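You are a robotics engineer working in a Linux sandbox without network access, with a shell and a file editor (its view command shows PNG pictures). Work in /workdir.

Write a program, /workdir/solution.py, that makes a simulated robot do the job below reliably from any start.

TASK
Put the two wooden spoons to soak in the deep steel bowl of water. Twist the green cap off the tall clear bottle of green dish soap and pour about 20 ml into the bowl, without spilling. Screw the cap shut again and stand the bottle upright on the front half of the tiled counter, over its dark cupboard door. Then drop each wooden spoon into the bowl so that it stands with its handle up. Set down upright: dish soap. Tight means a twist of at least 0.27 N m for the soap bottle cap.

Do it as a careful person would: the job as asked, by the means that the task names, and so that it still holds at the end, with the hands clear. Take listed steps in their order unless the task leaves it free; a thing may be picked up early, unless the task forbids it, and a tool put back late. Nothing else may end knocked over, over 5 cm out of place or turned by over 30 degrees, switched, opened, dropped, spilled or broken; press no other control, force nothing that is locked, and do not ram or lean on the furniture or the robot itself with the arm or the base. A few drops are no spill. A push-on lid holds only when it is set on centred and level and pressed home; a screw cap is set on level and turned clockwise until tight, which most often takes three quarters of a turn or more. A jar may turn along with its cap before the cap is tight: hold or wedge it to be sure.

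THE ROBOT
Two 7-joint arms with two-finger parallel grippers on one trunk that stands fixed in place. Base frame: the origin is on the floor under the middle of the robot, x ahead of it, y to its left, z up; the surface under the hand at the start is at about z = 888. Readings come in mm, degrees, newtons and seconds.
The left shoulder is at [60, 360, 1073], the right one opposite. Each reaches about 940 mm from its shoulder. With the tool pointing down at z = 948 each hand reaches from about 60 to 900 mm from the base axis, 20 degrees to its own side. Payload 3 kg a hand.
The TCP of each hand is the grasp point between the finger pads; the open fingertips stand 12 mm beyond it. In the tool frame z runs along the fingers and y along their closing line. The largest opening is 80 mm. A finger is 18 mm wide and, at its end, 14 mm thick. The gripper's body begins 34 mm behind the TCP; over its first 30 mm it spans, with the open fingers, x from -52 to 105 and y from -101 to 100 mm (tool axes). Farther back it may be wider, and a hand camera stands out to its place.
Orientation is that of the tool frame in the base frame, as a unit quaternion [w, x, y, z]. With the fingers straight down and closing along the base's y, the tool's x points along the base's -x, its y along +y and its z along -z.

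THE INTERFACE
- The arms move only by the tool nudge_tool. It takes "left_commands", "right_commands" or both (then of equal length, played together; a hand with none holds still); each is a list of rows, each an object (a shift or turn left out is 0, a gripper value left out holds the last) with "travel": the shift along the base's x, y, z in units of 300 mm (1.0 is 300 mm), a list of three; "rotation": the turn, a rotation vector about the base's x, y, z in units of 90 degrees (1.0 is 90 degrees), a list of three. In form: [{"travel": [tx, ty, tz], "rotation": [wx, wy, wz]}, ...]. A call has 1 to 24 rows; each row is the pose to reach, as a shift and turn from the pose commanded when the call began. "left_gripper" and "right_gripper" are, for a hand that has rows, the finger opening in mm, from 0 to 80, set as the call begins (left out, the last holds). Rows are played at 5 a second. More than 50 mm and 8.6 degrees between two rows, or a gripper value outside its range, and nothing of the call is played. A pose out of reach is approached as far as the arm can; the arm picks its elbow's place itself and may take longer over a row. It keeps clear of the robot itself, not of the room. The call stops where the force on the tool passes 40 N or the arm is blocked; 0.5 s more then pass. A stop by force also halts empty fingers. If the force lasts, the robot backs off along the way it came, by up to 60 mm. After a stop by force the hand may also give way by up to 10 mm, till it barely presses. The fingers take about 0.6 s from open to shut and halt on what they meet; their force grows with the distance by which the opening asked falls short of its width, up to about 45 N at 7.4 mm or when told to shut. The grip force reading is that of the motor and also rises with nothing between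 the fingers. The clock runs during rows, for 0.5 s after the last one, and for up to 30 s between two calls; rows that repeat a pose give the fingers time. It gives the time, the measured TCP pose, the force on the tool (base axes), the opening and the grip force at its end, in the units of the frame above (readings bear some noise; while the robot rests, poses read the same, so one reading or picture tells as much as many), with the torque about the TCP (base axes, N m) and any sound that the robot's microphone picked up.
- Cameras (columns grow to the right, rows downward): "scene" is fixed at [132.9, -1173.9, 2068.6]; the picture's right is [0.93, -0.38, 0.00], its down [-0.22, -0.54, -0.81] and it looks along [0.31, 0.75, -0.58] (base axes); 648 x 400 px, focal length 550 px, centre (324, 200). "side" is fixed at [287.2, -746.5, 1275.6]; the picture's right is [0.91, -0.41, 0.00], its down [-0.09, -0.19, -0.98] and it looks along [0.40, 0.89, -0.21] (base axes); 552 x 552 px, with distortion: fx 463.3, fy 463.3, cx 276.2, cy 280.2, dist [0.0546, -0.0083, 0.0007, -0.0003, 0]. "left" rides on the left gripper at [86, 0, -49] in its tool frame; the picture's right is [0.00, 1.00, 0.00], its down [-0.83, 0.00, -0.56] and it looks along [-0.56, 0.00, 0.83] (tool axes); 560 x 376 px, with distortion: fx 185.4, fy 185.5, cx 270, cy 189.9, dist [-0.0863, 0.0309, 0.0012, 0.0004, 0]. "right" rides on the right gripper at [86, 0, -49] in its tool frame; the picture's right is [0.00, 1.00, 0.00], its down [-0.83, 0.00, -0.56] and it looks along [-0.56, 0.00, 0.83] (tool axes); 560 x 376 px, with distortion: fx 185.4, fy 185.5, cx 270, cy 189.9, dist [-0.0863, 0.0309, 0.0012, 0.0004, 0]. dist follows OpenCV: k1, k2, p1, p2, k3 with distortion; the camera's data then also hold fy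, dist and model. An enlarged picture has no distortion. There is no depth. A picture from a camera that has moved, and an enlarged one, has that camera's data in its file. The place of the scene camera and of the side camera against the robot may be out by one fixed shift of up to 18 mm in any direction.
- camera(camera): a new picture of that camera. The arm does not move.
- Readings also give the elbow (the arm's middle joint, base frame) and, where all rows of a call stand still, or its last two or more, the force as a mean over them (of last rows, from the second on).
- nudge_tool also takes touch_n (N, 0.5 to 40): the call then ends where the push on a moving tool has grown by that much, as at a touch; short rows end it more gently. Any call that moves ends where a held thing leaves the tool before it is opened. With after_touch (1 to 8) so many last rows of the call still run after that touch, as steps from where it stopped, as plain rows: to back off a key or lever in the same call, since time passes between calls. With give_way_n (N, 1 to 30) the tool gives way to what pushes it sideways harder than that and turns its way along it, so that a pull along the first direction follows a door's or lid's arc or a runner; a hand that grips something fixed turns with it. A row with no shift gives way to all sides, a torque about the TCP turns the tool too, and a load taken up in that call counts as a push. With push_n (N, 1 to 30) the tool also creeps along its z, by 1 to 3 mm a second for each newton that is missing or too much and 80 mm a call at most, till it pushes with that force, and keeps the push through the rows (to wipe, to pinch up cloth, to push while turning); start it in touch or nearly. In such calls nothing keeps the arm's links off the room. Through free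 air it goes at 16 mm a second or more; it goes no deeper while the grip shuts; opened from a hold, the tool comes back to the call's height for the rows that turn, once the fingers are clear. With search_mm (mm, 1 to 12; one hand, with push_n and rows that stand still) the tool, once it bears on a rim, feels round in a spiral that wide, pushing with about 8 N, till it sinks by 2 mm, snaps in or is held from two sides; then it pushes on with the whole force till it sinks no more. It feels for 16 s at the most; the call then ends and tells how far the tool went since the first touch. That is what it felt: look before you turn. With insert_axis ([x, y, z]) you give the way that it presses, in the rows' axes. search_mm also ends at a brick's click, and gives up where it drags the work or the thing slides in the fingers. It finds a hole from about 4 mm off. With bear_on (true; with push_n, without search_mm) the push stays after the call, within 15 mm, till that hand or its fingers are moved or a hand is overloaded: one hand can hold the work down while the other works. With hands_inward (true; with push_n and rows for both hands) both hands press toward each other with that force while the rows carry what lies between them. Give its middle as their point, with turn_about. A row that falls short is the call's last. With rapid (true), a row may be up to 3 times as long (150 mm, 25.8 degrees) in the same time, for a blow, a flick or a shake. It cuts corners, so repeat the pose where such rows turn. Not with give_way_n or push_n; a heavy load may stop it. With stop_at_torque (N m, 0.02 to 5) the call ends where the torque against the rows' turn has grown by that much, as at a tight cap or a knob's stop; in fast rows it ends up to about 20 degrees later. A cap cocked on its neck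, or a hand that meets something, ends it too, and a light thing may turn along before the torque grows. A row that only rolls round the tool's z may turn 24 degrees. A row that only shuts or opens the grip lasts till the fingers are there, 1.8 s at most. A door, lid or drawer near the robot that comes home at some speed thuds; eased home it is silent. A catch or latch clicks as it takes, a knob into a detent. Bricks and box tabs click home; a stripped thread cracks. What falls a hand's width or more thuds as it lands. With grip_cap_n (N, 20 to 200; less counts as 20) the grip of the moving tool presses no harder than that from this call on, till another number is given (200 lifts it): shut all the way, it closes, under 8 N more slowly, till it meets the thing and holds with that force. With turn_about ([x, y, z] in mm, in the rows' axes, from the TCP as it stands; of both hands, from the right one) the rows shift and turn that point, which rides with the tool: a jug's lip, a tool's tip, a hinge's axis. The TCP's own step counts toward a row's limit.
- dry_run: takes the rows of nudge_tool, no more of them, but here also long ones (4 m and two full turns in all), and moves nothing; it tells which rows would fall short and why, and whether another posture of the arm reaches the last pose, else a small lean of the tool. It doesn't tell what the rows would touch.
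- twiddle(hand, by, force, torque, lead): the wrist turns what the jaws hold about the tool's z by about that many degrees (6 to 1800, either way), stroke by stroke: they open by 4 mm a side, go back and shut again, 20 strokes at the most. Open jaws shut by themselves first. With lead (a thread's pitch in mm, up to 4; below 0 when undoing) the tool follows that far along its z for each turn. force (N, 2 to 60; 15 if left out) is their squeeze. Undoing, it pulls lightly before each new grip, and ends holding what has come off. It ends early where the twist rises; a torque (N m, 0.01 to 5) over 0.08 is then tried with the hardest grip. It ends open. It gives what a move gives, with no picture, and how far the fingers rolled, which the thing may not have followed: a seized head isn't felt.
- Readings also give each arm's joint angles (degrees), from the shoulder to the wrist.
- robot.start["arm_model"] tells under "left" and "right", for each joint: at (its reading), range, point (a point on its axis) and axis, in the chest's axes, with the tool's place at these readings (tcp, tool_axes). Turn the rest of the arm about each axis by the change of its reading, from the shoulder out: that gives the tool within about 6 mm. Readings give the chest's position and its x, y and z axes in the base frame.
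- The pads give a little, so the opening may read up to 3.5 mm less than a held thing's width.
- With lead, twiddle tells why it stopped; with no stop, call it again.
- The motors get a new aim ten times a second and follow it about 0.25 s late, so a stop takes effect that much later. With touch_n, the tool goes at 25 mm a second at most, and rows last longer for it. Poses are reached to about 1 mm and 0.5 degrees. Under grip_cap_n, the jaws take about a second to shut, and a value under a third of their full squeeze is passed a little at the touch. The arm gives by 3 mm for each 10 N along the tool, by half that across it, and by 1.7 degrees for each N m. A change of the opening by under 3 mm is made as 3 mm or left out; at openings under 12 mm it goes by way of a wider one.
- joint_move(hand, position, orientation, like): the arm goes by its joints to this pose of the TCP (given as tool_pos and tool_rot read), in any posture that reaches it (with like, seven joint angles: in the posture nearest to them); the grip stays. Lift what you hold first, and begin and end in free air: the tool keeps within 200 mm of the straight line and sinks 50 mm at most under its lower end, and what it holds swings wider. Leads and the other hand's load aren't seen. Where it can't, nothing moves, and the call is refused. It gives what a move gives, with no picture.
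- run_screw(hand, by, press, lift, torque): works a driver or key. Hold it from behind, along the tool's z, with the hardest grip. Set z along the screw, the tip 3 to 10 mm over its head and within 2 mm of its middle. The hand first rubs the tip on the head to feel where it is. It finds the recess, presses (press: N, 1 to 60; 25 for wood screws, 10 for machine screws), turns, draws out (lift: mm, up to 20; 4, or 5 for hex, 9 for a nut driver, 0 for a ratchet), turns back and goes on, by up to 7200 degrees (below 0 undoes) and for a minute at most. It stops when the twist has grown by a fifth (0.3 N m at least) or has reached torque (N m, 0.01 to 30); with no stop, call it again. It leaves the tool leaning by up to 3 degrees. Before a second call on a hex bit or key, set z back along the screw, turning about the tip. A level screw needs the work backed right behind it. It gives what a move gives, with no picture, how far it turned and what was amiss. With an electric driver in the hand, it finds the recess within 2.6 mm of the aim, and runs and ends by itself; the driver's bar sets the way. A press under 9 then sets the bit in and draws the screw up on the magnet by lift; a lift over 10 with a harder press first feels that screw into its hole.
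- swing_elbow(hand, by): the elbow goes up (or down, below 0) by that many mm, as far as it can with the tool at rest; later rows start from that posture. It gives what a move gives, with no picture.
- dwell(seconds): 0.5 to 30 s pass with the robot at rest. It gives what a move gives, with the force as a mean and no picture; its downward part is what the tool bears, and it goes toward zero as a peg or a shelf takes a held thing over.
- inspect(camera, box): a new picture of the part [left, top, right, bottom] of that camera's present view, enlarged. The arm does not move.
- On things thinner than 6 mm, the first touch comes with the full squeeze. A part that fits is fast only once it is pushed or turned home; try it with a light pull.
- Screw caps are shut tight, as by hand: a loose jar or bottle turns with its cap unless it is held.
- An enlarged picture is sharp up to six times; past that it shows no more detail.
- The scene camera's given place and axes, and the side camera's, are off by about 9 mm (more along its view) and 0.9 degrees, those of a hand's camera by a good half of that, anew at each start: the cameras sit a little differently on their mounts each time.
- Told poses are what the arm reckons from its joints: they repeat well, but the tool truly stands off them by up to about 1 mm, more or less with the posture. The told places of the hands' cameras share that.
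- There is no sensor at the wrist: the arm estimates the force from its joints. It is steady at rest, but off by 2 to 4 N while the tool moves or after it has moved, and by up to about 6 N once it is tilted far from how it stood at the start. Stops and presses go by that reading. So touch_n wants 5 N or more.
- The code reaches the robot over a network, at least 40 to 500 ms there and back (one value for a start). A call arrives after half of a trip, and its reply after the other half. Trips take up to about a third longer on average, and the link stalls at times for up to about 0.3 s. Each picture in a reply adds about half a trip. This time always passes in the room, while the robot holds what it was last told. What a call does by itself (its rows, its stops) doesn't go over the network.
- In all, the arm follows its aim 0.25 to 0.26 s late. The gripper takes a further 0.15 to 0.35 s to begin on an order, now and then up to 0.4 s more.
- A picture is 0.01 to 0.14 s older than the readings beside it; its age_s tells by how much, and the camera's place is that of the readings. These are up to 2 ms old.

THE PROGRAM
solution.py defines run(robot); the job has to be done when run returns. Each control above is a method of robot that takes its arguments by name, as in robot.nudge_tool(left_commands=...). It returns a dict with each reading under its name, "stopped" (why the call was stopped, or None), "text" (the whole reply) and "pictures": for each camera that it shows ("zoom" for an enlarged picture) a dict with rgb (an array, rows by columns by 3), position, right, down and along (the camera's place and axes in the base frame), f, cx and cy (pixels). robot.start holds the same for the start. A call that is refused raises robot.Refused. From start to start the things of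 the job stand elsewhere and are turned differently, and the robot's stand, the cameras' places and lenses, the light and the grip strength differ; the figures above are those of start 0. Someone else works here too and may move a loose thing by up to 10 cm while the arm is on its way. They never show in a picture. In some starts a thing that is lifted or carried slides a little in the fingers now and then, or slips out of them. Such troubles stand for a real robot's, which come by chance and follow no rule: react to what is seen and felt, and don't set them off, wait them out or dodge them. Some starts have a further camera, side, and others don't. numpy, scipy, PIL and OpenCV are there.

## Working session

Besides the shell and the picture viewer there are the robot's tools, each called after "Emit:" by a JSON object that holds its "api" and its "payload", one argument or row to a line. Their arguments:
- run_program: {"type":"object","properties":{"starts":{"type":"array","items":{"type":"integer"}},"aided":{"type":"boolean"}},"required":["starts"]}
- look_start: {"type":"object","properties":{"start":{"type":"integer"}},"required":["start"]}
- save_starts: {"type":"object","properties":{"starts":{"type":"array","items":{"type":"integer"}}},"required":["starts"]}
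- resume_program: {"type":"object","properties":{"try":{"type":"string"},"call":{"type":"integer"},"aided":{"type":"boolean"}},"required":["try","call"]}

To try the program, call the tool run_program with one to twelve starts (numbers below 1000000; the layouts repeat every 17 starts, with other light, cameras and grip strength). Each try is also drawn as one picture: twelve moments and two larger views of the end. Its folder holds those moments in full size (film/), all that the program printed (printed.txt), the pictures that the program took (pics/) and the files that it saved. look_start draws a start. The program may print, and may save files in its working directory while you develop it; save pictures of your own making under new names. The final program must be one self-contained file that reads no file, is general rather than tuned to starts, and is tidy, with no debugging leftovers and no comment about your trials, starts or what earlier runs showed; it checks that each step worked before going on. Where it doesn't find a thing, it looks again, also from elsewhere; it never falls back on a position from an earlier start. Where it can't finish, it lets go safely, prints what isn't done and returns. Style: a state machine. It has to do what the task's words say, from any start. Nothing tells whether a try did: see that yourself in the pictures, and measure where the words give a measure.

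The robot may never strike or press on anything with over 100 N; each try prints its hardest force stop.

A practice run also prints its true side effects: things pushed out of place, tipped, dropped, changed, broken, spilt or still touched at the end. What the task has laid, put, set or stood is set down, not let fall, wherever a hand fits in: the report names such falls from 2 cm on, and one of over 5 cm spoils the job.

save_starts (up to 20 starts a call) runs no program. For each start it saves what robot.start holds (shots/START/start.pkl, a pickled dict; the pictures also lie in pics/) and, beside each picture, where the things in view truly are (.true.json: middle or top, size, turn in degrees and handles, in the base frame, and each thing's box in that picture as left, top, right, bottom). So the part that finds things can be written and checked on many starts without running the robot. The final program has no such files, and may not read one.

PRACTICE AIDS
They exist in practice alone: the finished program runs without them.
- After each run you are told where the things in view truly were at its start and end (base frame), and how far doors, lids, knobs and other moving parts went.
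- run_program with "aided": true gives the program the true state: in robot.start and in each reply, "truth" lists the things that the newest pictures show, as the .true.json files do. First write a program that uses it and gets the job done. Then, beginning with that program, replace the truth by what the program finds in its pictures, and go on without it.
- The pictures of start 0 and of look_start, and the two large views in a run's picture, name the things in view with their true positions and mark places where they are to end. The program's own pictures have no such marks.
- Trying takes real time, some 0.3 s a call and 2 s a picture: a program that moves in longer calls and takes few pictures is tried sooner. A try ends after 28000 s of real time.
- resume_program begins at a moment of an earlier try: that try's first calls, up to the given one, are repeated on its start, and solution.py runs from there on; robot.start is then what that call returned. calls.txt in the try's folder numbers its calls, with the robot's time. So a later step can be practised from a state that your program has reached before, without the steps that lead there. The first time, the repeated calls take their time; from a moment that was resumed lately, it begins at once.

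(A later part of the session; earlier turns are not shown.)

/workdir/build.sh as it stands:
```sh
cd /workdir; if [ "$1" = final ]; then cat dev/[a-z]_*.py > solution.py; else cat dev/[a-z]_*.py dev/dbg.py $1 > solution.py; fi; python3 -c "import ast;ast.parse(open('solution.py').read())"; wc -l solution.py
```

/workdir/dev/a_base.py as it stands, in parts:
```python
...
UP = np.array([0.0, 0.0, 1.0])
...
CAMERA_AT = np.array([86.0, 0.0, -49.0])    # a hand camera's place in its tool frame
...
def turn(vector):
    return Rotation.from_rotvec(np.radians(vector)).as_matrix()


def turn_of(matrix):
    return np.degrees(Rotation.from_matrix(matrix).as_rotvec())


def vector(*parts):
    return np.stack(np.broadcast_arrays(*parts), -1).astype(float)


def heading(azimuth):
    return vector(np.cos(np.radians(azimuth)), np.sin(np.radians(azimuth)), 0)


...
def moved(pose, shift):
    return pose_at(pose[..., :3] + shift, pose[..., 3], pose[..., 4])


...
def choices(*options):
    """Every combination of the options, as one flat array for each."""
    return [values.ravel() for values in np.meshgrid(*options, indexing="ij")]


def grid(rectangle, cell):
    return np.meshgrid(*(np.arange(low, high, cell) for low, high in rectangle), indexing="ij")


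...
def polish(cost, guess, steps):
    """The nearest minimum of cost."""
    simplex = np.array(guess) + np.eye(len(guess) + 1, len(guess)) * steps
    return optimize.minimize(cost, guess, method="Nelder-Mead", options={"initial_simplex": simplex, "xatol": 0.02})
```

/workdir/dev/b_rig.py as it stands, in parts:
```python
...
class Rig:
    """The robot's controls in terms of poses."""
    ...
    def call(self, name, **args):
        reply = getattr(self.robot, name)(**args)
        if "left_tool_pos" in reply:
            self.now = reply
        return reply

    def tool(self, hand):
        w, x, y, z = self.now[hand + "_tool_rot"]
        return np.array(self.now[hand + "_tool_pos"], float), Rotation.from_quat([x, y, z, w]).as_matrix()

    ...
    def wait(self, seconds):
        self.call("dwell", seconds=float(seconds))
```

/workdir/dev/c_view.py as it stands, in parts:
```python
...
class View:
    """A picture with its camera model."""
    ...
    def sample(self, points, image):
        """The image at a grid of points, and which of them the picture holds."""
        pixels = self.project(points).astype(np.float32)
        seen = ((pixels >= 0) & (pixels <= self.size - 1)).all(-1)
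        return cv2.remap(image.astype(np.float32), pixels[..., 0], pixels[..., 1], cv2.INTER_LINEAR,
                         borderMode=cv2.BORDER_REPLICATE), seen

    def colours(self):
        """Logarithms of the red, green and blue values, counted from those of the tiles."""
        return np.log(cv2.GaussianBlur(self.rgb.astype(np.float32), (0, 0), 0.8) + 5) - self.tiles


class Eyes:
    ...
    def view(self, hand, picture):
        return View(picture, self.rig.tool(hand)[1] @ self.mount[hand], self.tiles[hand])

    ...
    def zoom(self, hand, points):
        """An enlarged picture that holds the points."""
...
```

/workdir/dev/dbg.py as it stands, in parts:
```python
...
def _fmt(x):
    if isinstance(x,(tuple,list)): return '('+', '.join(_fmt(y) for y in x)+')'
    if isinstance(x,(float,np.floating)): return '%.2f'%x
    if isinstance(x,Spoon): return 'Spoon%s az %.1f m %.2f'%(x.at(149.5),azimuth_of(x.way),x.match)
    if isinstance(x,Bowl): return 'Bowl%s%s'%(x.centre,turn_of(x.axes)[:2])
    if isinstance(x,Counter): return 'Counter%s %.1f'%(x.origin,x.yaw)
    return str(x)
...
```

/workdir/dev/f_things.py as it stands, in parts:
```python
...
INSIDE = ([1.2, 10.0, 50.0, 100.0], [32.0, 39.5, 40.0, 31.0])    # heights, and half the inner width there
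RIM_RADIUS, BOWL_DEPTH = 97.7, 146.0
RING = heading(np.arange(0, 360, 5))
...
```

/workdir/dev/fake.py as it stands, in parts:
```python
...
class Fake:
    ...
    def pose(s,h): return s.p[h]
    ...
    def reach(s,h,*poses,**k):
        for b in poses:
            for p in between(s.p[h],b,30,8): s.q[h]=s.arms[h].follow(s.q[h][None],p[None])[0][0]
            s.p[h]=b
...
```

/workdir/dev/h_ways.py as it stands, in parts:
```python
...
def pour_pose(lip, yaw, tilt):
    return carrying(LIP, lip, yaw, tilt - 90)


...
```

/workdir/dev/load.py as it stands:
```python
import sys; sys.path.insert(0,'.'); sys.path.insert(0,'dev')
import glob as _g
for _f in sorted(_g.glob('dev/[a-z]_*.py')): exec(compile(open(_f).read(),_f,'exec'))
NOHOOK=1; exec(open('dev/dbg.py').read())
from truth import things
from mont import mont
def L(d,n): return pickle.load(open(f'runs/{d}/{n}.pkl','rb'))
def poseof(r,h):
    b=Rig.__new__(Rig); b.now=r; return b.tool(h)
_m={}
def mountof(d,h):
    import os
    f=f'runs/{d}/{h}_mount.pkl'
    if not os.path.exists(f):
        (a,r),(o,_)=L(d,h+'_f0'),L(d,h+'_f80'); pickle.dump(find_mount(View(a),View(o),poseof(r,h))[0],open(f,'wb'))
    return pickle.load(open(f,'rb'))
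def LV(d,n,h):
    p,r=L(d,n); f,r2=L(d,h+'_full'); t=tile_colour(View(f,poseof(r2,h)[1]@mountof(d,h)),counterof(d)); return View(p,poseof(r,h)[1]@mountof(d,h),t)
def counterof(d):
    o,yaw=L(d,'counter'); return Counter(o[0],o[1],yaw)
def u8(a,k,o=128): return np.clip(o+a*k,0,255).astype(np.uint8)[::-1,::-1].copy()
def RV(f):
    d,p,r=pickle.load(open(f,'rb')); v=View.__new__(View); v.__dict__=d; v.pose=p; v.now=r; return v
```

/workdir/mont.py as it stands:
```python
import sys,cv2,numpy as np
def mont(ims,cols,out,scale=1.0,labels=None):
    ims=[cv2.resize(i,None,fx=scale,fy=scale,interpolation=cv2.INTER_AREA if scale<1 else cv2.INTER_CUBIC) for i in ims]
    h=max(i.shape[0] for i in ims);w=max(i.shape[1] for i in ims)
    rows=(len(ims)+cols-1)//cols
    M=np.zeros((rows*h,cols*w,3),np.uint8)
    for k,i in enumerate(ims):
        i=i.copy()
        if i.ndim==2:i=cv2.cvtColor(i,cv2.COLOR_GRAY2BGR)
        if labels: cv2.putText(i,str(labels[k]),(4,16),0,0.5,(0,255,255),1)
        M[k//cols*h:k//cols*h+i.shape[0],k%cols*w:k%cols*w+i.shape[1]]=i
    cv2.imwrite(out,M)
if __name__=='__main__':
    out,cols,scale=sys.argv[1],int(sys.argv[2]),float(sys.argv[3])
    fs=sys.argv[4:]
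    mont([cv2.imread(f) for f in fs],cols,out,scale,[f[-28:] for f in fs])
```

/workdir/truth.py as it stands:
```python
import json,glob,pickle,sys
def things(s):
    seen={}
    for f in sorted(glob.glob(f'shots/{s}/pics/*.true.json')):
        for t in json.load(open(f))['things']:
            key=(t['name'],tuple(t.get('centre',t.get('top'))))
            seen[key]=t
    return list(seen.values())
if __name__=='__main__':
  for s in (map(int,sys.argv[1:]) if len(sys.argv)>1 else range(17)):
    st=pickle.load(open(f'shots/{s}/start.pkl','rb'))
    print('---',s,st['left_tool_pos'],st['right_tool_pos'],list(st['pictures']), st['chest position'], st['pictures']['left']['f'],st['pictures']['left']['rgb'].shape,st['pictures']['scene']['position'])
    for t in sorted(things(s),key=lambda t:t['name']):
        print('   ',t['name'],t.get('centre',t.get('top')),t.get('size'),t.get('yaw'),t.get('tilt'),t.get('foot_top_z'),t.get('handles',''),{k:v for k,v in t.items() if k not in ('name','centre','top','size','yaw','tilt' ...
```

```bash
cd /workdir && cat > /tmp/a.py <<'E'
exec(open('dev/load.py').read())
out=pickle.load(open('runs/015_start1/lab.pkl','rb'))
for o in out: print(o[0],o[2][0],o[3][0]['centre'],o[3][0]['yaw'],o[3][0]['tilt'])
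print(out[0][1]['rgb'].shape,out[0][1]['f'])
mont([out[i][1]['rgb'][...,::-1] for i in (0,1,6,7,10)],5,'v/a.png',0.7)
E
python3 /tmp/a.py
```

```text
held [620.  334.9 987.8] [621.0, 344.0, 1019.0] 82.0 0
open [620.1 334.9 987.8] [621.0, 344.0, 1019.0] 82.0 0
(3, 0, 0) [620.3 335.5 990.6] [621.0, 344.0, 1019.0] 82.0 0
(-3, 0, 0) [619.8 334.6 985.2] [621.0, 344.0, 1019.0] 82.0 0
(0, -3, 0) [620.1 331.7 987.6] [621.0, 344.0, 1019.0] 82.0 0
(0, 2, 0) [619.8 337.3 987.7] [621.0, 344.0, 1019.0] 82.0 0
(0, 0, 4) [620.  334.9 988. ] [621.0, 344.0, 1019.0] 82.0 0
(0, -2, -4) [620.3 332.9 987.8] [621.0, 344.0, 1019.0] 82.0 0
(3, -3, 7) [619.1 332.  990.5] [621.0, 344.0, 1019.0] 82.0 0
(-3, -5, -7) [619.6 329.5 985.2] [621.0, 344.0, 1019.0] 82.0 0
(0, -20, 0) [616.9 315.3 987.5] [621.0, 344.0, 1019.0] 82.0 0
(0, 0, 0) [619.7 334.6 987.3] [621.0, 344.0, 1019.0] 82.0 0
held2 [619.9 334.5 987.5] [621.0, 344.0, 1019.0] 82.0 0
(375, 560, 3) 347.9
```

View /workdir/v/a.png

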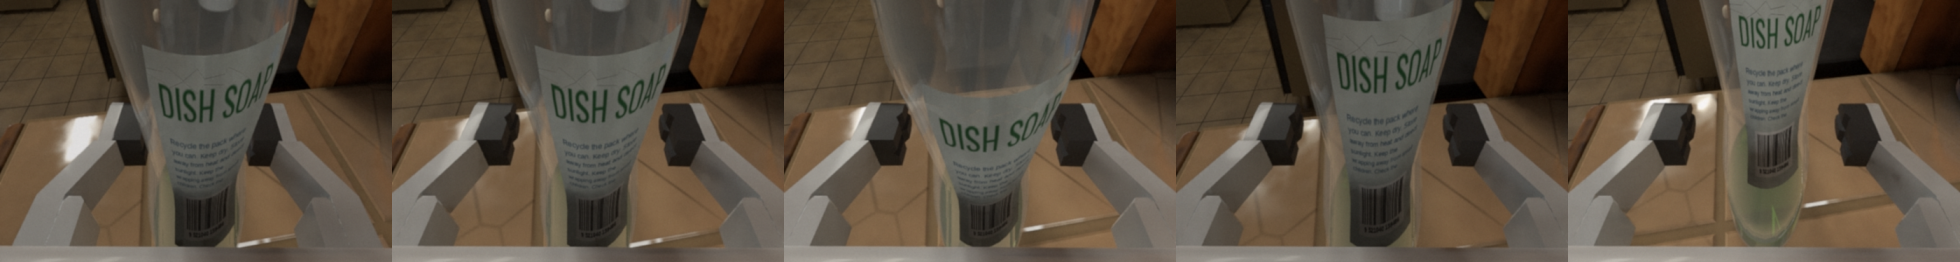

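```bash
cd /workdir && cat > /tmp/a.py <<'E'
exec(open('dev/load.py').read())
out=pickle.load(open('runs/015_start1/lab.pkl','rb'))
mount=np.array([-1.9,0,1.3])
V=[View(o[1],o[2][1]@mount) for o in out]
foot=np.array([621,344.,888]); A=heading(82); S=heading(172)
def surf(h,y,a):
    return foot+h[...,None]*UP+y[...,None]*S-(a*np.sqrt(1-(y/(0.61*a))**2))[...,None]*A
def hp(i): return i-cv2.GaussianBlur(i,(0,0),4)
G=[v.colours()[...,0] for v in V]
for h0 in range(30,170,10):
    h,y=grid(((h0-8,h0+8),(-11,11)),0.3); res=[]
    for a in np.arange(26,46,0.25):
        ims=[hp(v.sample(surf(h,y,a+0*h),g)[0]) for v,g in zip(V,G)]
        res.append((np.mean([np.corrcoef(ims[1].ravel(),ims[k].ravel())[0,1] for k in (2,3,4,5,7,9,10)]),a))
    print(h0,max(res))
h,y=grid(((20,180),(-17,17)),0.2)
a=np.interp(h,[50,100,160],[41,32,36])
mont([np.clip(v.sample(surf(h,y,a),v.rgb)[0],0,255).astype(np.uint8)[::-1,::-1,::-1] for v in V],13,'v/a.png',0.8)
E
python3 /tmp/a.py
```

```text
30 (np.float64(0.3868317025468482), np.float64(26.25))
40 (np.float64(0.3563109898545847), np.float64(28.0))
50 (np.float64(0.24291000501609814), np.float64(45.75))
60 (np.float64(0.28649578295024375), np.float64(26.0))
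70 (np.float64(0.5422975516171119), np.float64(26.0))
80 (np.float64(0.6308456497625524), np.float64(26.75))
90 (np.float64(0.7480575485927048), np.float64(30.5))
100 (np.float64(0.7564876207285337), np.float64(31.0))
110 (np.float64(0.6689786956610924), np.float64(33.75))
120 (np.float64(0.5636495391064055), np.float64(36.5))
130 (np.float64(0.4234660017985088), np.float64(39.75))
140 (np.float64(0.365624527939948), np.float64(42.5))
150 (np.float64(0.4664933340150109), np.float64(33.5))
160 (np.float64(0.5056862235255751), np.float64(33.75))
```

View /workdir/v/a.png

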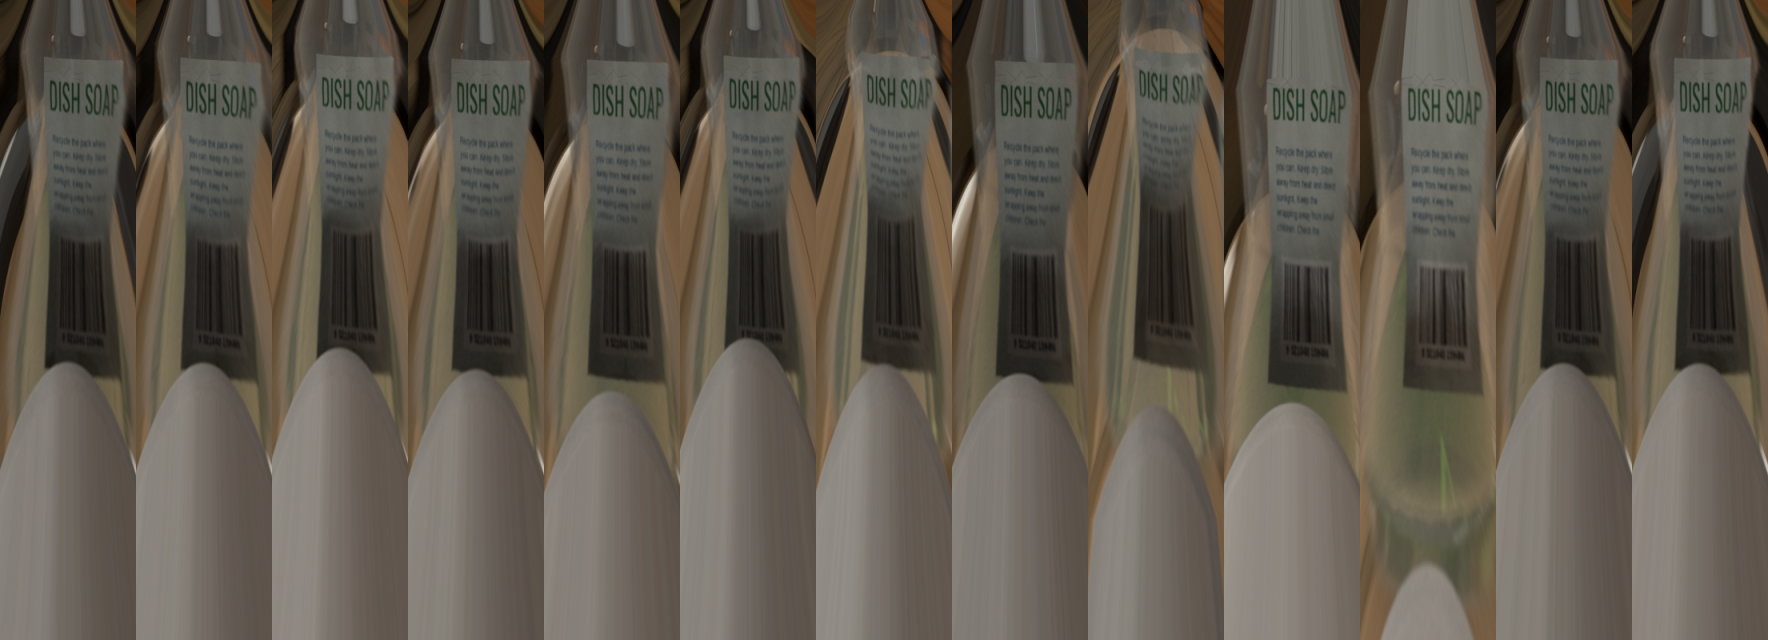

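```bash
cd /workdir && cat > /tmp/a.py <<'E'
exec(open('dev/load.py').read())
from scipy.interpolate import CubicSpline
out=pickle.load(open('runs/015_start1/lab.pkl','rb'))
mount=np.array([-1.9,0,1.3])
V=[View(o[1],o[2][1]@mount) for o in out]
foot=np.array([621,344.,888]); A=heading(82); S=heading(172)
def surf(h,y,p):
    a=CubicSpline([50,75,100,125,150],p[:5])(h)
    return foot+h[...,None]*UP+y[...,None]*S-(a-(y-p[6])**2/(2*p[5]))[...,None]*A
def hp(i,s): 
    i=cv2.GaussianBlur(i,(0,0),s); i=i-cv2.GaussianBlur(i,(0,0),s*3); return i
G=[v.colours()[...,0] for v in V]
h,y=grid(((55,143),(-11,6)),0.35)
p=np.array([27,26.5,31,38,43,14,0.])
for s in (4,2,1):
    def cost(p):
        ims=[hp(v.sample(surf(h,y,p),g)[0],s) for v,g in zip(V,G)]
        return -np.mean([np.corrcoef(ims[1].ravel(),ims[k].ravel())[0,1] for k in (2,3,4,5,6,7,9)])
    r=polish(cost,p,1.5); p=r.x; print(s,p,r.fun)
h,y=grid(((20,180),(-17,17)),0.2)
mont([np.clip(v.sample(surf(np.clip(h,45,155),y,p)+(h-np.clip(h,45,155))[...,None]*UP,v.rgb)[0],0,255).astype(np.uint8)[::-1,::-1,::-1] for v in V],13,'v/a.png',0.8)
E
python3 /tmp/a.py
```

```text
4 [25.8 20.5 31.9 39.8 42.7 13.8  0.7] -0.9253296206413927
2 [14.  22.5 31.5 39.  43.3 16.7  1.3] -0.8763491903442535
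1 [13.5 22.6 30.7 38.4 43.6 22.8  2.1] -0.7758360278382901
```

View /workdir/v/a.png

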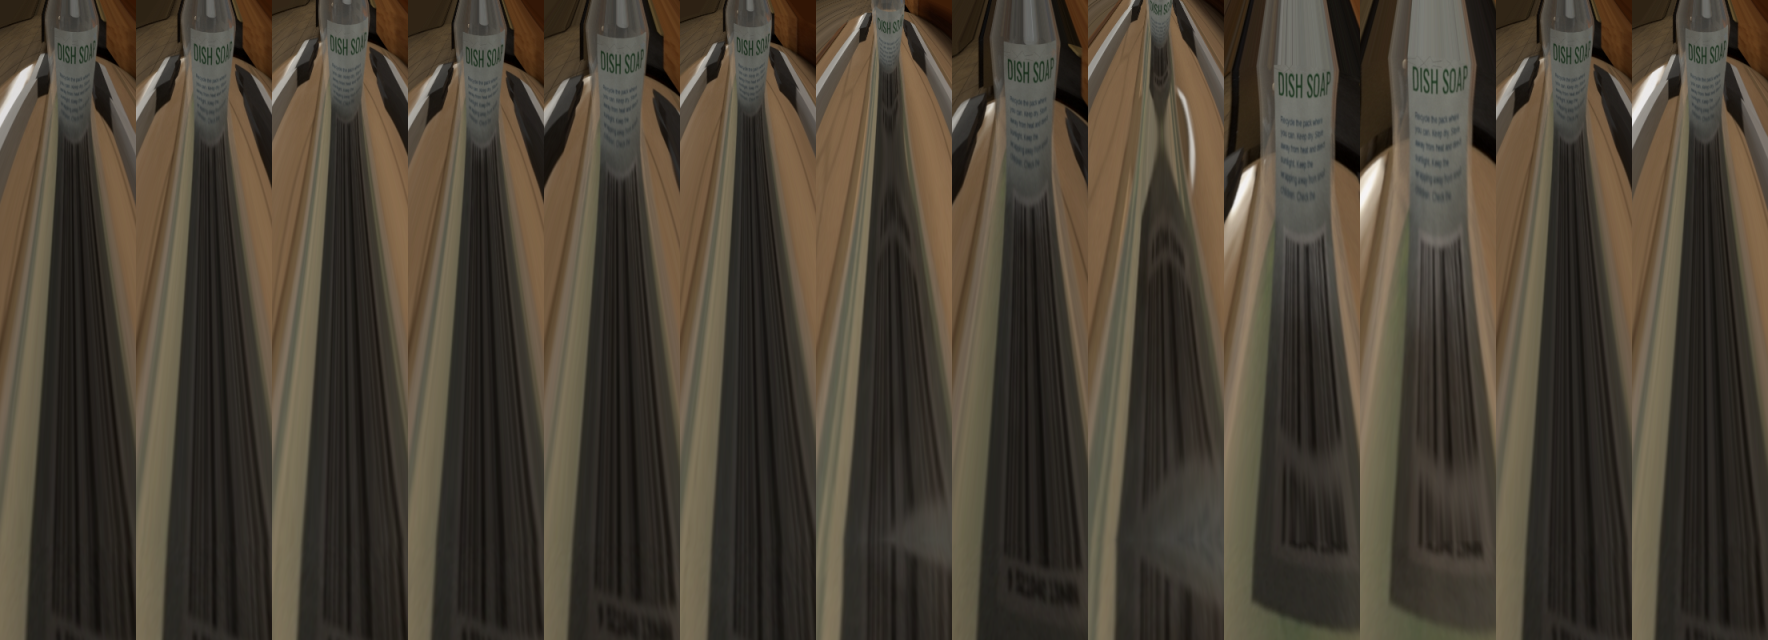

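```bash
cd /workdir && cat > /tmp/a.py <<'E'
exec(open('dev/load.py').read())
out=pickle.load(open('runs/015_start1/lab.pkl','rb'))
mount=np.array([-1.9,0,1.3])
V=[View(o[1],o[2][1]@mount) for o in out]
foot=np.array([621,344.,888]); A=heading(82); S=heading(172)
G=[v.colours()[...,0] for v in V]
def hp(i): return i-cv2.GaussianBlur(i,(0,0),4)
v=V[1]
for row in (70,100,130,160,190,215,240,265,290,315,335):
    r,c=grid(((row-14,row+14),(255,330)),1.0)
    rays=vector((c-v.lens[0,2])/v.lens[0,0],(r-v.lens[1,2])/v.lens[1,1],1)@v.axes
    mid=rays[14,37]; res=[]
    ref=hp(v.sample(v.eye+rays*50,G[1])[0])
    for d in np.exp(np.arange(np.log(20),np.log(170),0.01)):
        P=v.eye+mid*d
        for sl in (-0.2,-0.1,0,0.1,0.2):
            n=A+sl*UP; pts=v.eye+rays*(((P-v.eye)@n)/(rays@n))[...,None]
            res.append((np.mean([np.corrcoef(ref.ravel(),hp(V[k].sample(pts,G[k])[0]).ravel())[0,1] for k in (2,3,4,5,6,7,9)]),P[2]-888,-(P-foot)@A,(P-foot)@S,sl))
    print(row,np.round(max(res),2).tolist())
print(v.eye-foot,(v.eye-foot)@A)
E
python3 /tmp/a.py
```

```text
70 [0.44, 161.74, 30.78, -1.76, -0.2]
100 [0.21, 161.37, 34.59, -1.66, 0.2]
130 [0.4, 156.56, 33.85, -1.79, 0.0]
160 [0.49, 151.31, 33.45, -1.92, 0.1]
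190 [0.34, 143.74, 32.19, -2.12, 0.1]
215 [0.5, 137.18, 31.7, -2.28, 0.1]
240 [0.47, 128.1, 30.54, -2.52, 0.1]
265 [0.5, 109.03, 25.95, -3.07, -0.1]
290 [0.66, 104.2, 28.37, -3.11, -0.1]
315 [0.65, 90.42, 28.05, -3.43, -0.2]
335 [0.57, 84.82, 29.95, -3.49, -0.2]
[ -7.5 -57.  183.5] -57.49818258811709
```

```bash
cd /workdir && cat > /tmp/a.py <<'E'
exec(open('dev/load.py').read())
from scipy.interpolate import CubicSpline
out=pickle.load(open('runs/015_start1/lab.pkl','rb'))
mount=np.array([-1.9,0,1.3])
V=[View(o[1],o[2][1]@mount) for o in out]
foot=np.array([621,344.,888]); A=heading(82); S=heading(172)
def surf(h,y,p):
    a=CubicSpline([75,100,120,140,160],p[:5])(h)
    return foot+h[...,None]*UP+y[...,None]*S-(a-(y-p[6])**2/(2*p[5]))[...,None]*A
def hp(i,s): 
    i=cv2.GaussianBlur(i,(0,0),s); i=i-cv2.GaussianBlur(i,(0,0),s*3); return i/np.sqrt(cv2.GaussianBlur(i*i,(0,0),20)+1e-6)
G=[v.colours()[...,0] for v in V]
h,y=grid(((76,158),(-11,5)),0.25)
p=np.array([32,28,29.5,32,33.5,12,0.])
for s in (4,2,1):
    def cost(p):
        ims=[hp(v.sample(surf(h,y,p),g)[0],s) for v,g in zip(V,G)]
        return -np.mean([np.corrcoef(ims[1].ravel(),ims[k].ravel())[0,1] for k in (2,3,4,5,6,7,9,10)])
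    r=polish(cost,p,0.7); p=r.x; print(s,p,r.fun)
h,y=grid(((60,175),(-17,17)),0.2)
mont([np.clip(v.sample(surf(h,y,p),v.rgb)[0]*1.5,0,255).astype(np.uint8)[::-1,::-1,::-1] for v in V],13,'v/a.png',0.8)
E
python3 /tmp/a.py
```

```text
4 [33.6 28.1 30.  32.  33.9 11.8 -1.4] -0.7798522937554903
2 [32.5 28.3 29.9 32.1 33.8 13.6 -1. ] -0.7134140581697752
1 [30.4 29.2 29.9 32.2 34.2 13.7 -0.9] -0.6472520873192339
```

View /workdir/v/a.png

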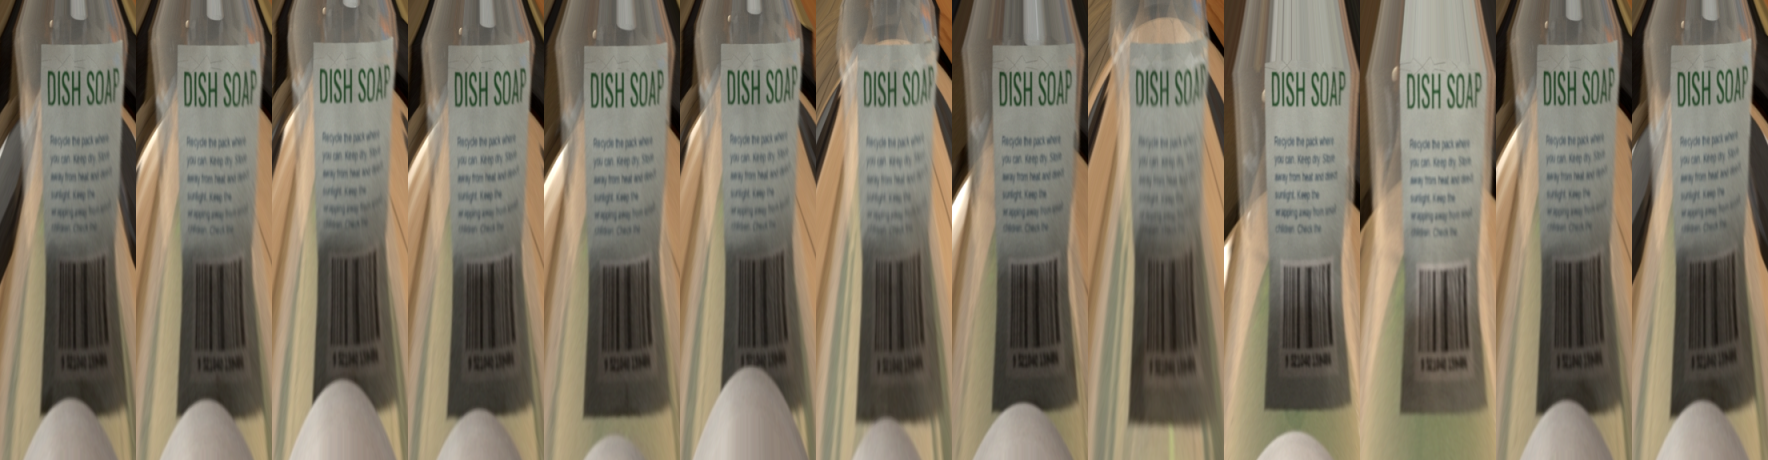

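```bash
cd /workdir && cat >> dev/f_things.py <<'E'


def label_points(cell, margin=0.0):
    """A grid on the label of the held bottle, in the tool frame."""
    x, y = grid(((-24 - margin, 58 + margin), (-9 - margin / 4, 9 + margin / 4)), cell)
    return vector(x, y, np.interp(x, *LABEL) + y * y / 26)


def find_slip(before, after):
    """How the bottle has moved in the fingers between two (view, tool) pairs, by the print on its label.

    Returns the slide (tool axes), the pivot (by which it tips further than the hand) and the match.
    """
    def reader(view, tool):
        image = view.colours()[..., 0]

        def read(points, blur):
            flat = cv2.GaussianBlur(view.sample(tool[0] + points @ tool[1].T, image)[0], (0, 0), blur)
            flat -= cv2.GaussianBlur(flat, (0, 0), 3 * blur)
            return flat / np.sqrt(cv2.GaussianBlur(flat * flat, (0, 0), 6 * blur) + 1e-5)

        return read

    first, second = reader(*before), reader(*after)
    pattern, wide, found = first(label_points(0.8), 1.2), label_points(0.8, 9.6), []
    for pivot, dz in zip(*choices(np.arange(-14, 14.1, 1.0), np.arange(-6, 9.1, 1.0))):
        axes = turn([0, -pivot, 0])
        match = cv2.matchTemplate(second((wide + dz * UP) @ axes.T, 1.2), pattern, cv2.TM_CCOEFF_NORMED)
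        i, j = np.unravel_index(np.argmax(match), match.shape)
        found.append((match[i, j], *(axes @ [0.8 * i - 9.6, 0.8 * j - 2.4, dz]), pivot))
    points = label_points(0.4)
    pattern = first(points, 1.2).ravel()

    def mismatch(values):
        return -np.corrcoef(second(points @ turn([0, -values[3], 0]).T + values[:3], 1.2).ravel(), pattern)[0, 1]

    fit = min((polish(mismatch, guess[1:], 0.4) for guess in sorted(found)[-3:]), key=lambda fit: fit.fun)
    return fit.x[:3], fit.x[3], -fit.fun
E
python3 - <<'E'
s=open('dev/f_things.py').read()
s=s.replace("RIM_RADIUS, BOWL_DEPTH =","LABEL = ([-25, -12, 0, 20, 40, 60], [-23.2, -20.2, -19.0, -20.6, -22.8, -24.5])    # its x and z in the tool frame\nRIM_RADIUS, BOWL_DEPTH =")
open('dev/f_things.py','w').write(s)
E
cat > /tmp/a.py <<'E'
exec(open('dev/load.py').read())
out=pickle.load(open('runs/015_start1/lab.pkl','rb'))
mount=np.array([-1.9,0,1.3])
V=[(View(o[1],o[2][1]@mount),o[2]) for o in out]
for o,v in zip(out,V):
    t0=time.time(); r=find_slip(V[0],v); p,a=v[1]; p0,a0=V[0][1]
    print(o[0],_fmt(r),'true',(p0-p)@a,'%.2f'%-turn_of(a.T@a0)[1],'%.1fs'%(time.time()-t0))
import glob
def pic(f):
    d=json.load(open(f[:-4]+'.json')); d=d.get('camera',d); d['rgb']=cv2.imread(f)[...,::-1]; return d
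fs=sorted(glob.glob('runs/013_start1/pics/*_right.png')); print(open(fs[0][:-4]+'.json').read())
E
python3 /tmp/a.py
```

```text
held ([0. 0. 0.], 0.00, 1.00) true [0. 0. 0.] -0.00 1.7s
open ([ 0.3  0.1 -0.3], -0.15, 0.98) true [ 0.  -0.1 -0. ] 0.01 1.8s
(3, 0, 0) ([-1.9 -0.2 -0.5], -0.47, 0.88) true [-2.8 -0.2 -0.6] -0.05 2.0s
(-3, 0, 0) ([ 2.2 -0.2  0.3], -0.04, 0.95) true [2.6 0.2 0.3] -0.24 1.7s
(0, -3, 0) ([ 0.  -0.8  2.9], 0.45, 0.91) true [ 0.2 -0.5  3.2] 0.38 1.9s
(0, 2, 0) ([ 0.8  0.5 -2.4], -0.23, 0.87) true [ 0.1  0.5 -2.3] 0.01 2.6s
(0, 0, 4) ([-0.7  0.   0. ], -4.13, 0.86) true [-0.2  0.   0. ] -4.20 2.1s
(0, -2, -4) ([-0.5 -0.7  2. ], 4.07, 0.89) true [-0.1 -0.6  1.9] 3.80 2.1s
(3, -3, 7) ([-3.3  0.6  3.4], -6.71, 0.80) true [-2.3  0.5  3.3] -6.86 2.2s
(-3, -5, -7) ([ 2.7 -0.3  5.5], 6.65, 0.78) true [ 1.9 -0.3  5.7] 7.03 2.3s
(0, -20, 0) ([11.5  3.4 -1. ], -12.30, 0.36) true [ 0.2  0.4 19.8] -0.01 2.4s
(0, 0, 0) ([0.5 0.2 0.4], 0.03, 0.97) true [0.5 0.3 0.3] -0.01 2.0s
held2 ([-0.1 -0.5  0.6], 0.16, 0.98) true [0.3 0.  0.4] -0.02 2.0s
{"position": [613.1, 287.1, 1073.9], "right": [0.9902, -0.1396, 0.0032], "down": [-0.0757, -0.5567, -0.8272], "along": [0.1173, 0.8189, -0.5618], "f": 185.4, "cx": 270.0, "cy": 189.9, "fy": 185.5, "dist": [-0.0863, 0.0309, 0.0012, 0.0004, 0], "model": "radial", "age_s": 0.047}
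```

```bash
cd /workdir && cat > /tmp/a.py <<'E'
exec(open('dev/load.py').read())
import glob
mount=np.array([-1.9,0,1.3])
def pic(f):
    d=json.load(open(f[:-4]+'.json')); d['rgb']=cv2.imread(f)[...,::-1]
    cam=np.array([d['right'],d['down'],d['along']]); F=np.array([[0,1,0],[-0.829,0,-0.559],[-0.559,0,0.829]])
    ax=cam.T@F; p=np.array(d['position'])-ax@CAMERA_AT
    return View(d,ax@mount),(p,ax)
fs=sorted(glob.glob('runs/013_start1/pics/*_right.png'))
for f in fs: print(f[-14:],_fmt(find_slip(pic(fs[0]),pic(f))))
E
python3 /tmp/a.py
```

```text
/075_right.png ([0. 0. 0.], 0.00, 1.00)
/078_right.png ([-0.2  0.   0.1], 0.06, 0.98)
/081_right.png ([-0.2  0.   0. ], 0.10, 0.73)
/084_right.png ([-1.   0.1  0.2], 0.38, 0.80)
/087_right.png ([ 5.7 -0.2  4.9], -11.19, 0.36)
/090_right.png ([ 6.1 -1.9  8.8], -12.32, 0.37)
/094_right.png ([ 8.7 -0.3  7.4], -15.15, 0.37)
/099_right.png ([ 9.  -0.3  7.2], -15.14, 0.39)
/104_right.png ([ 8.8 -0.2  7.4], -15.33, 0.38)
/109_right.png ([10.3 -1.5  9.3], -7.44, 0.31)
/113_right.png ([ 5.7 -1.6  8.9], -12.84, 0.38)
/116_right.png ([ 7.2 -0.1  5.8], -12.82, 0.41)
/119_right.png ([-3.1  0.2  1.9], -4.00, 0.64)
/122_right.png ([-3.4  0.2  1.8], -3.74, 0.57)
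/125_right.png ([-3.   0.2  1.8], -3.88, 0.78)
/129_right.png ([-2.8  0.2  1.7], -3.93, 0.82)
```

```bash
cd /workdir && cat > /tmp/x.py <<'E'
def run(robot):
    rig=Rig(robot); rig.yaw={'left':-33,'right':-98}; out=[]
    def tr(tag):
        r=rig.call('inspect',camera='right',box=[195,170,345,360]); out.append((tag,r['pictures']['zoom'],rig.tool('right'),[t for t in r['truth'] if t['name']=='dish soap bottle']))
    tr('start')
    hold=rig.pose('right'); lip=np.array([734.1,-128.3,911.])-15*heading(110)+[-15,0,60]; yaw=-70
    there=[moved(hold,50*UP)]+[pour_pose(lip+s,yaw,t) for s,t in (((-60, 140, 250), 20),((-20, 30, 150), 55),((0, 0, 40), 80),((0, 0, 0), 92))]
    for i,p in enumerate(there):
        rig.reach('right',p,step=30,swing=6); tr('there%d'%i)
    for a in (100,104,106,108):
        rig.reach('right',pour_pose(lip,yaw,a)); rig.wait(3); tr('tilt%s'%a)
        rig.call('inspect',camera='side',box=[230,250,350,350]); rig.call('inspect',camera='scene',box=[90,110,190,200])
    for i,p in enumerate(there[::-1]):
        rig.reach('right',p,step=30,swing=6); tr('back%d'%i)
    pickle.dump(out,open('lab.pkl','wb'))
E
sh build.sh /tmp/x.py
```

```text
1161 solution.py
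```

Emit:
{"api": "resume_program", "payload": {
  "try": "011_start1",
  "call": 58,
  "aided": true
}}

```text
start 1: the program ran to its end; ended at 145 s after 41 calls; force stops 0; side effects: dish soap is still touched; dish soap/cap is still touched; picture: runs/016_start1/film.png
truly, at the start (base frame, mm): dish soap bottle middle [571.0, 267.0, 1019.0], turned 27.0 degrees; mixer bowl middle [738.0, -137.0, 835.0], turned -90.0 degrees; tiled counter top [630.0, 250.0, 888.0], turned -90.0 degrees; wooden spoon middle [544.0, -145.0, 896.0], turned 74.0 degrees; wooden spoon middle [789.0, 136.0, 896.0], turned -171.0 degrees; soap bottle cap middle [571.0, 267.0, 1148.0], turned 27.0 degrees; bottle cap middle [847.0, 368.0, 1118.0], turned -90.0 degrees; microwave timer dial middle [670.0, 707.0, 1397.0], turned to 0.0 degrees (shut 0.0, open 300.0); microwave power dial middle [670.0, 707.0, 1494.0], turned to 180.0 degrees (shut 0.0, open 180.0)
truly, at the end (base frame, mm): dish soap bottle middle [622.0, 349.0, 1064.0], turned 82.0 degrees; mixer bowl middle [735.0, -138.0, 835.0], turned -88.0 degrees; tiled counter top [630.0, 250.0, 888.0], turned -90.0 degrees; wooden spoon middle [544.0, -145.0, 896.0], turned 74.0 degrees; wooden spoon middle [789.0, 136.0, 896.0], turned -171.0 degrees; soap bottle cap middle [486.0, 432.0, 1029.0], turned -88.0 degrees; almond milk bottle middle [847.0, 368.0, 1000.0], turned -90.0 degrees; bottle cap middle [847.0, 368.0, 1118.0], turned -90.0 degrees; hand gel bottle middle [934.0, 264.0, 980.0], turned -50.0 degrees; small water jug middle [711.0, 668.0, 915.0], turned 60.0 degrees; hand soap bottle middle [1000.0, 328.0, 1008.0], turned 170.0 degrees; bottle brush middle [1000.0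, 398.0, 1052.0], turned -90.0 degrees; small jar middle [1000.0, 398.0, 953.0], turned -90.0 degrees; hand soap pump middle [999.0, 323.0, 1157.0], slid to -0.0 (shut 0.0, open 13.0); frozen hash brown middle [900.0, 630.0, 876.0], turned -10.0 degrees
truly, parts that move: microwave timer dial turns from 0 (shut) to 300 (open) degrees: 0 at the start, 0 to 0 on the way, 0 at the end; microwave power dial turns from 0 (shut) to 180 (open) degrees: 180 at the start, 180 to 180 on the way, 180 at the end; hand soap pump slides from 0 (shut) to 13 (open) mm: -0 at the start, -0 to -0 on the way, -0 at the end; hand sink hot tap turns from 0 (shut) to 90 (open) degrees: 0 at the start, 0 to 0 on the way, 0 at the end; hand sink cold tap turns from 0 (shut) to 90 (open) degrees: 0 at the start, 0 to 0 on the way, 0 at the end
```

```bash
cd /workdir && cat > /tmp/a.py <<'E'
exec(open('dev/load.py').read())
out=pickle.load(open('runs/016_start1/lab.pkl','rb'))
mount=np.array([-1.9,0,1.3])
V=[(View(o[1],o[2][1]@mount),o[2]) for o in out]
for o,v in zip(out,V):
    print(o[0],_fmt(find_slip(V[0],v)),o[3][0]['tilt'])
import glob
z=sorted(glob.glob('runs/016_start1/pics/*zoom.png'))
mont([out[i][1]['rgb'][...,::-1] for i in (0,3,4,7,9)]+[cv2.imread(z[i]) for i in (11,12,15,17,18)],5,'v/a.png',0.65)
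E
python3 /tmp/a.py
```

```text
start ([0. 0. 0.], 0.00, 1.00) 0
there0 ([-0.3  0.  -0. ], 0.04, 0.98) 0
there1 ([-0.2  0.2 -0. ], 0.02, 0.78) 20
there2 ([-1.4  0.2  1.5], -2.87, 0.53) 51
there3 ([-3.8 -0.   2.6], -3.74, 0.71) 76
there4 ([-21.3  -4.1  15.6], -6.30, 0.28) 88
tilt100 ([ 7.7 -1.7  9.7], -6.61, 0.20) 96
tilt104 ([11.2 -1.3  8.5], -7.68, 0.20) 100
tilt106 ([11.  -1.4  8.5], -7.51, 0.18) 102
tilt108 ([-3.7  0.1  2.4], -3.73, 0.57) 105
back0 ([-7.  -2.5 10.5], -8.75, 0.24) 88
back1 ([-9.2 -2.4 12.1], -11.13, 0.26) 76
back2 ([-1.2  0.3  2.1], -2.85, 0.54) 51
back3 ([-2.8  0.   1.7], -3.87, 0.70) 16
back4 ([-3.6  0.2  4. ], -0.35, 0.92) 0
```

View /workdir/v/a.png

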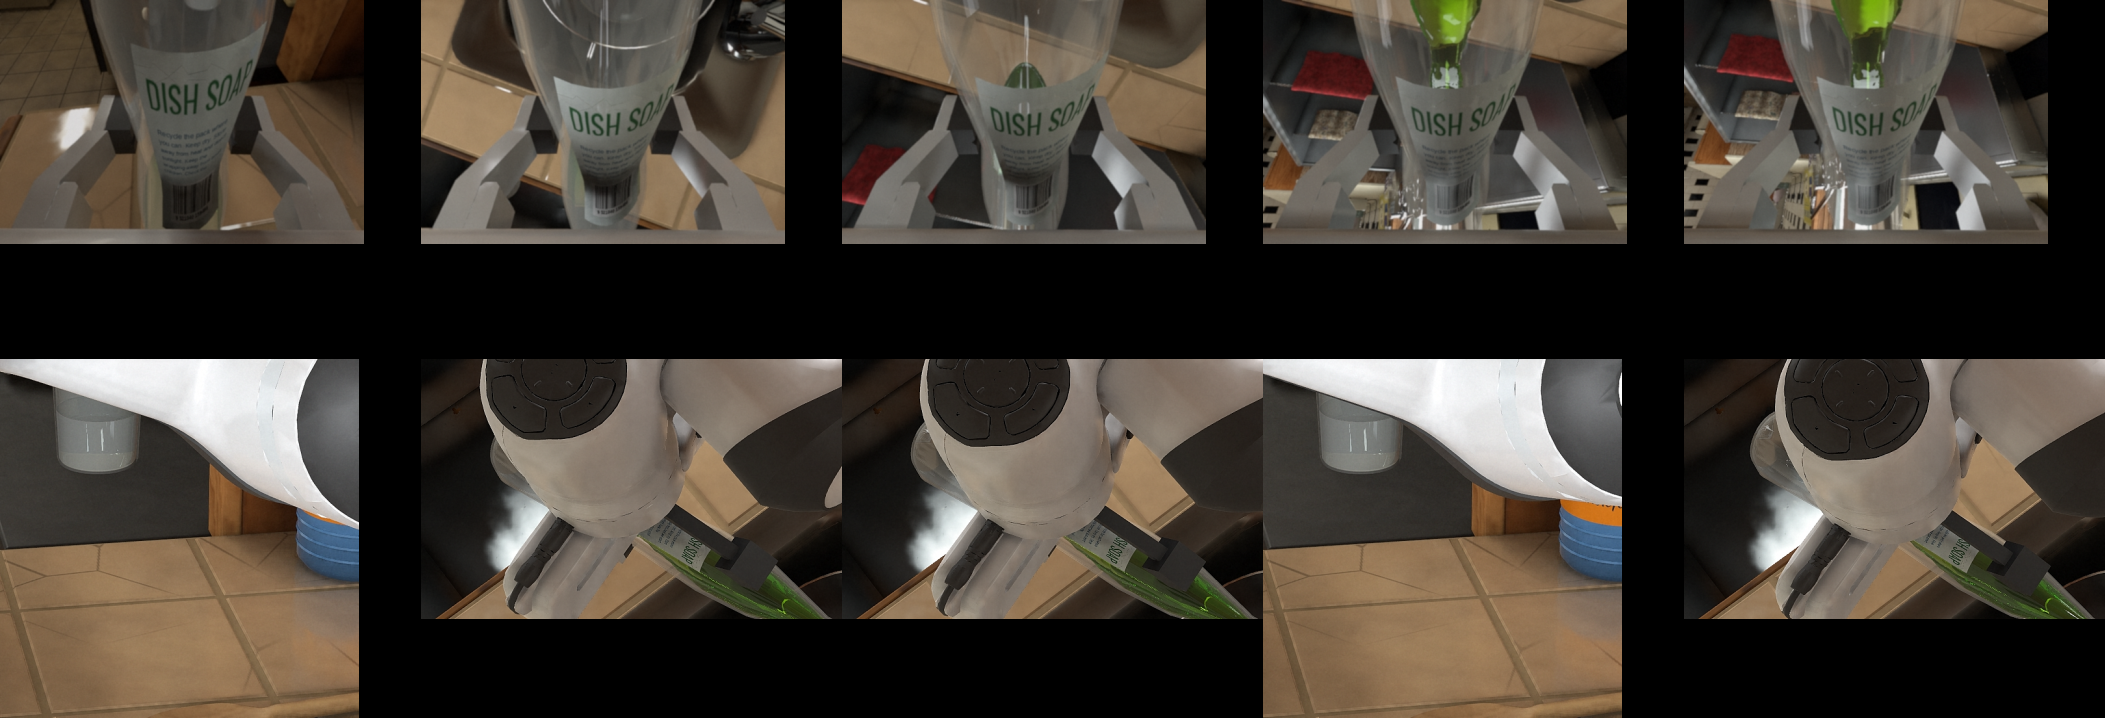

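```bash
cd /workdir && python3 - <<'E'
s=open('dev/f_things.py').read()
i=s.index('def label_points')
s=s[:i]+'''class Label:
    """Follows the bottle's slips in the fingers by the print on its label, which faces the hand's camera.

    The slide is in the tool's axes; the pivot is the angle by which the bottle tips further than the hand.
    """

    def __init__(self, view, tool):
        self.slide, self.pivot = np.zeros(3), 0.0
        read = self.reader(view, tool)
        self.coarse, self.fine = (read(self.points(cell)) for cell in (0.8, 0.4))

    @staticmethod
    def points(cell, margin=0.0):
        x, y = grid(((-24 - margin, 57 + margin), (-9 - margin / 4, 9 + margin / 4)), cell)
        return vector(x, y, np.interp(x, *LABEL) + y * y / 26)

    @staticmethod
    def reader(view, tool):
        image = view.colours()[..., 0]

        def read(points):
            flat = cv2.GaussianBlur(view.sample(tool[0] + points @ tool[1].T, image)[0], (0, 0), 1.0)
            flat -= cv2.GaussianBlur(flat, (0, 0), 2.0)
            return flat / np.sqrt(cv2.GaussianBlur(flat * flat, (0, 0), 6.0) + 1e-5)

        return read

    def follow(self, view, tool):
        """Update slide and pivot from a new picture. Returns whether the label was found."""
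        read, points, wide = self.reader(view, tool), self.points(0.4), self.points(0.8, 6.4)

        def mismatch(values):
            return -np.corrcoef(read(points @ turn([0, -values[3], 0]).T + values[:3]).ravel(), self.fine.ravel())[0, 1]

        def guesses(pivots, depths):
            for pivot, depth in zip(*choices(self.pivot + pivots, depths)):
                axes = turn([0, -pivot, 0])
                match = cv2.matchTemplate(read(wide @ axes.T + self.slide + depth * UP), self.coarse, cv2.TM_CCOEFF_NORMED)
                i, j = np.unravel_index(np.argmax(match), match.shape)
                yield match[i, j], *(self.slide + axes @ [0.8 * i - 6.4, 0.8 * j - 1.6, 0] + depth * UP), pivot

        fit = polish(mismatch, [*self.slide, self.pivot], 0.3)
        if -fit.fun < 0.55:
            found = sorted(guesses(np.arange(-9, 9.1, 0.6), np.arange(-4, 6.1, 0.4)))
            fit = min((polish(mismatch, guess[1:], 0.3) for guess in found[-4:]), key=lambda fit: fit.fun)
        self.match = -fit.fun
        if -fit.fun > 0.35:
            self.slide, self.pivot = fit.x[:3], fit.x[3]
        return -fit.fun > 0.35
'''
open('dev/f_things.py','w').write(s)
E
cat > /tmp/a.py <<'E'
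exec(open('dev/load.py').read())
mount=np.array([-1.9,0,1.3])
for d in ('016','015'):
  out=pickle.load(open(f'runs/{d}_start1/lab.pkl','rb'))
  V=[(View(o[1],o[2][1]@mount),o[2]) for o in out]
  L=Label(*V[0])
  for o,v in zip(out,V):
    if d=='015': L.slide,L.pivot=np.zeros(3),0.
    t=time.time(); L.follow(*v); print(o[0],_fmt((L.slide,L.pivot,L.match)),o[3][0]['tilt'],'%.1fs'%(time.time()-t))
E
python3 /tmp/a.py
```

```text
start ([0. 0. 0.], 0.00, 1.00) 0 0.2s
there0 ([ 0.1  0.  -0.1], -0.08, 0.97) 0 0.2s
there1 ([ 0.   0.2 -0.1], -0.03, 0.81) 20 0.1s
there2 ([-3.1  0.2  1.7], -3.87, 0.74) 51 2.8s
there3 ([-3.3 -0.1  2.5], -3.84, 0.73) 76 0.2s
there4 ([-3.4 -0.   2.1], -3.94, 0.63) 88 2.1s
tilt100 ([-3.5  0.2  2.1], -3.93, 0.58) 96 0.2s
tilt104 ([-3.4 -0.   2.3], -3.76, 0.57) 100 0.2s
tilt106 ([-4.1  0.   2.5], -3.69, 0.57) 102 0.2s
tilt108 ([-3.4  0.   2.3], -3.80, 0.54) 105 2.4s
back0 ([-3.1  0.1  2.3], -3.84, 0.63) 88 0.2s
back1 ([-3.7  0.2  2. ], -3.81, 0.74) 76 2.3s
back2 ([-3.2  0.3  2.4], -3.78, 0.75) 51 0.3s
back3 ([-2.6  0.   1.7], -3.93, 0.71) 16 2.4s
back4 ([-3.5  0.2  3.9], -0.38, 0.91) 0 2.2s
held ([0. 0. 0.], 0.00, 1.00) 0 0.2s
open ([ 0.2  0.1 -0.2], -0.11, 0.97) 0 0.2s
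(3, 0, 0) ([ 1.4 -0.2 -0.4], -0.55, 0.62) 0 0.3s
(-3, 0, 0) ([ 0.3 -0.2  0.6], -1.37, 0.67) 0 0.3s
(0, -3, 0) ([-0.  -0.8  3. ], 0.40, 0.87) 0 2.6s
(0, 2, 0) ([ 5.8  0.5 -2.2], -1.64, 0.56) 0 0.3s
(0, 0, 4) ([-0.9  0.   0.1], -4.12, 0.84) 0 2.1s
(0, -2, -4) ([-0.2 -0.7  1.9], 3.94, 0.85) 0 2.1s
(3, -3, 7) ([-3.3  0.6  3.4], -6.73, 0.77) 0 2.7s
(-3, -5, -7) ([ 2.9 -0.3  5.4], 6.43, 0.76) 0 2.0s
(0, -20, 0) ([0. 0. 0.], 0.00, 0.18) 0 2.6s
(0, 0, 0) ([0.3 0.2 0.4], 0.09, 0.96) 0 0.2s
held2 ([-0.2 -0.5  0.5], 0.17, 0.96) 0 0.2s
```

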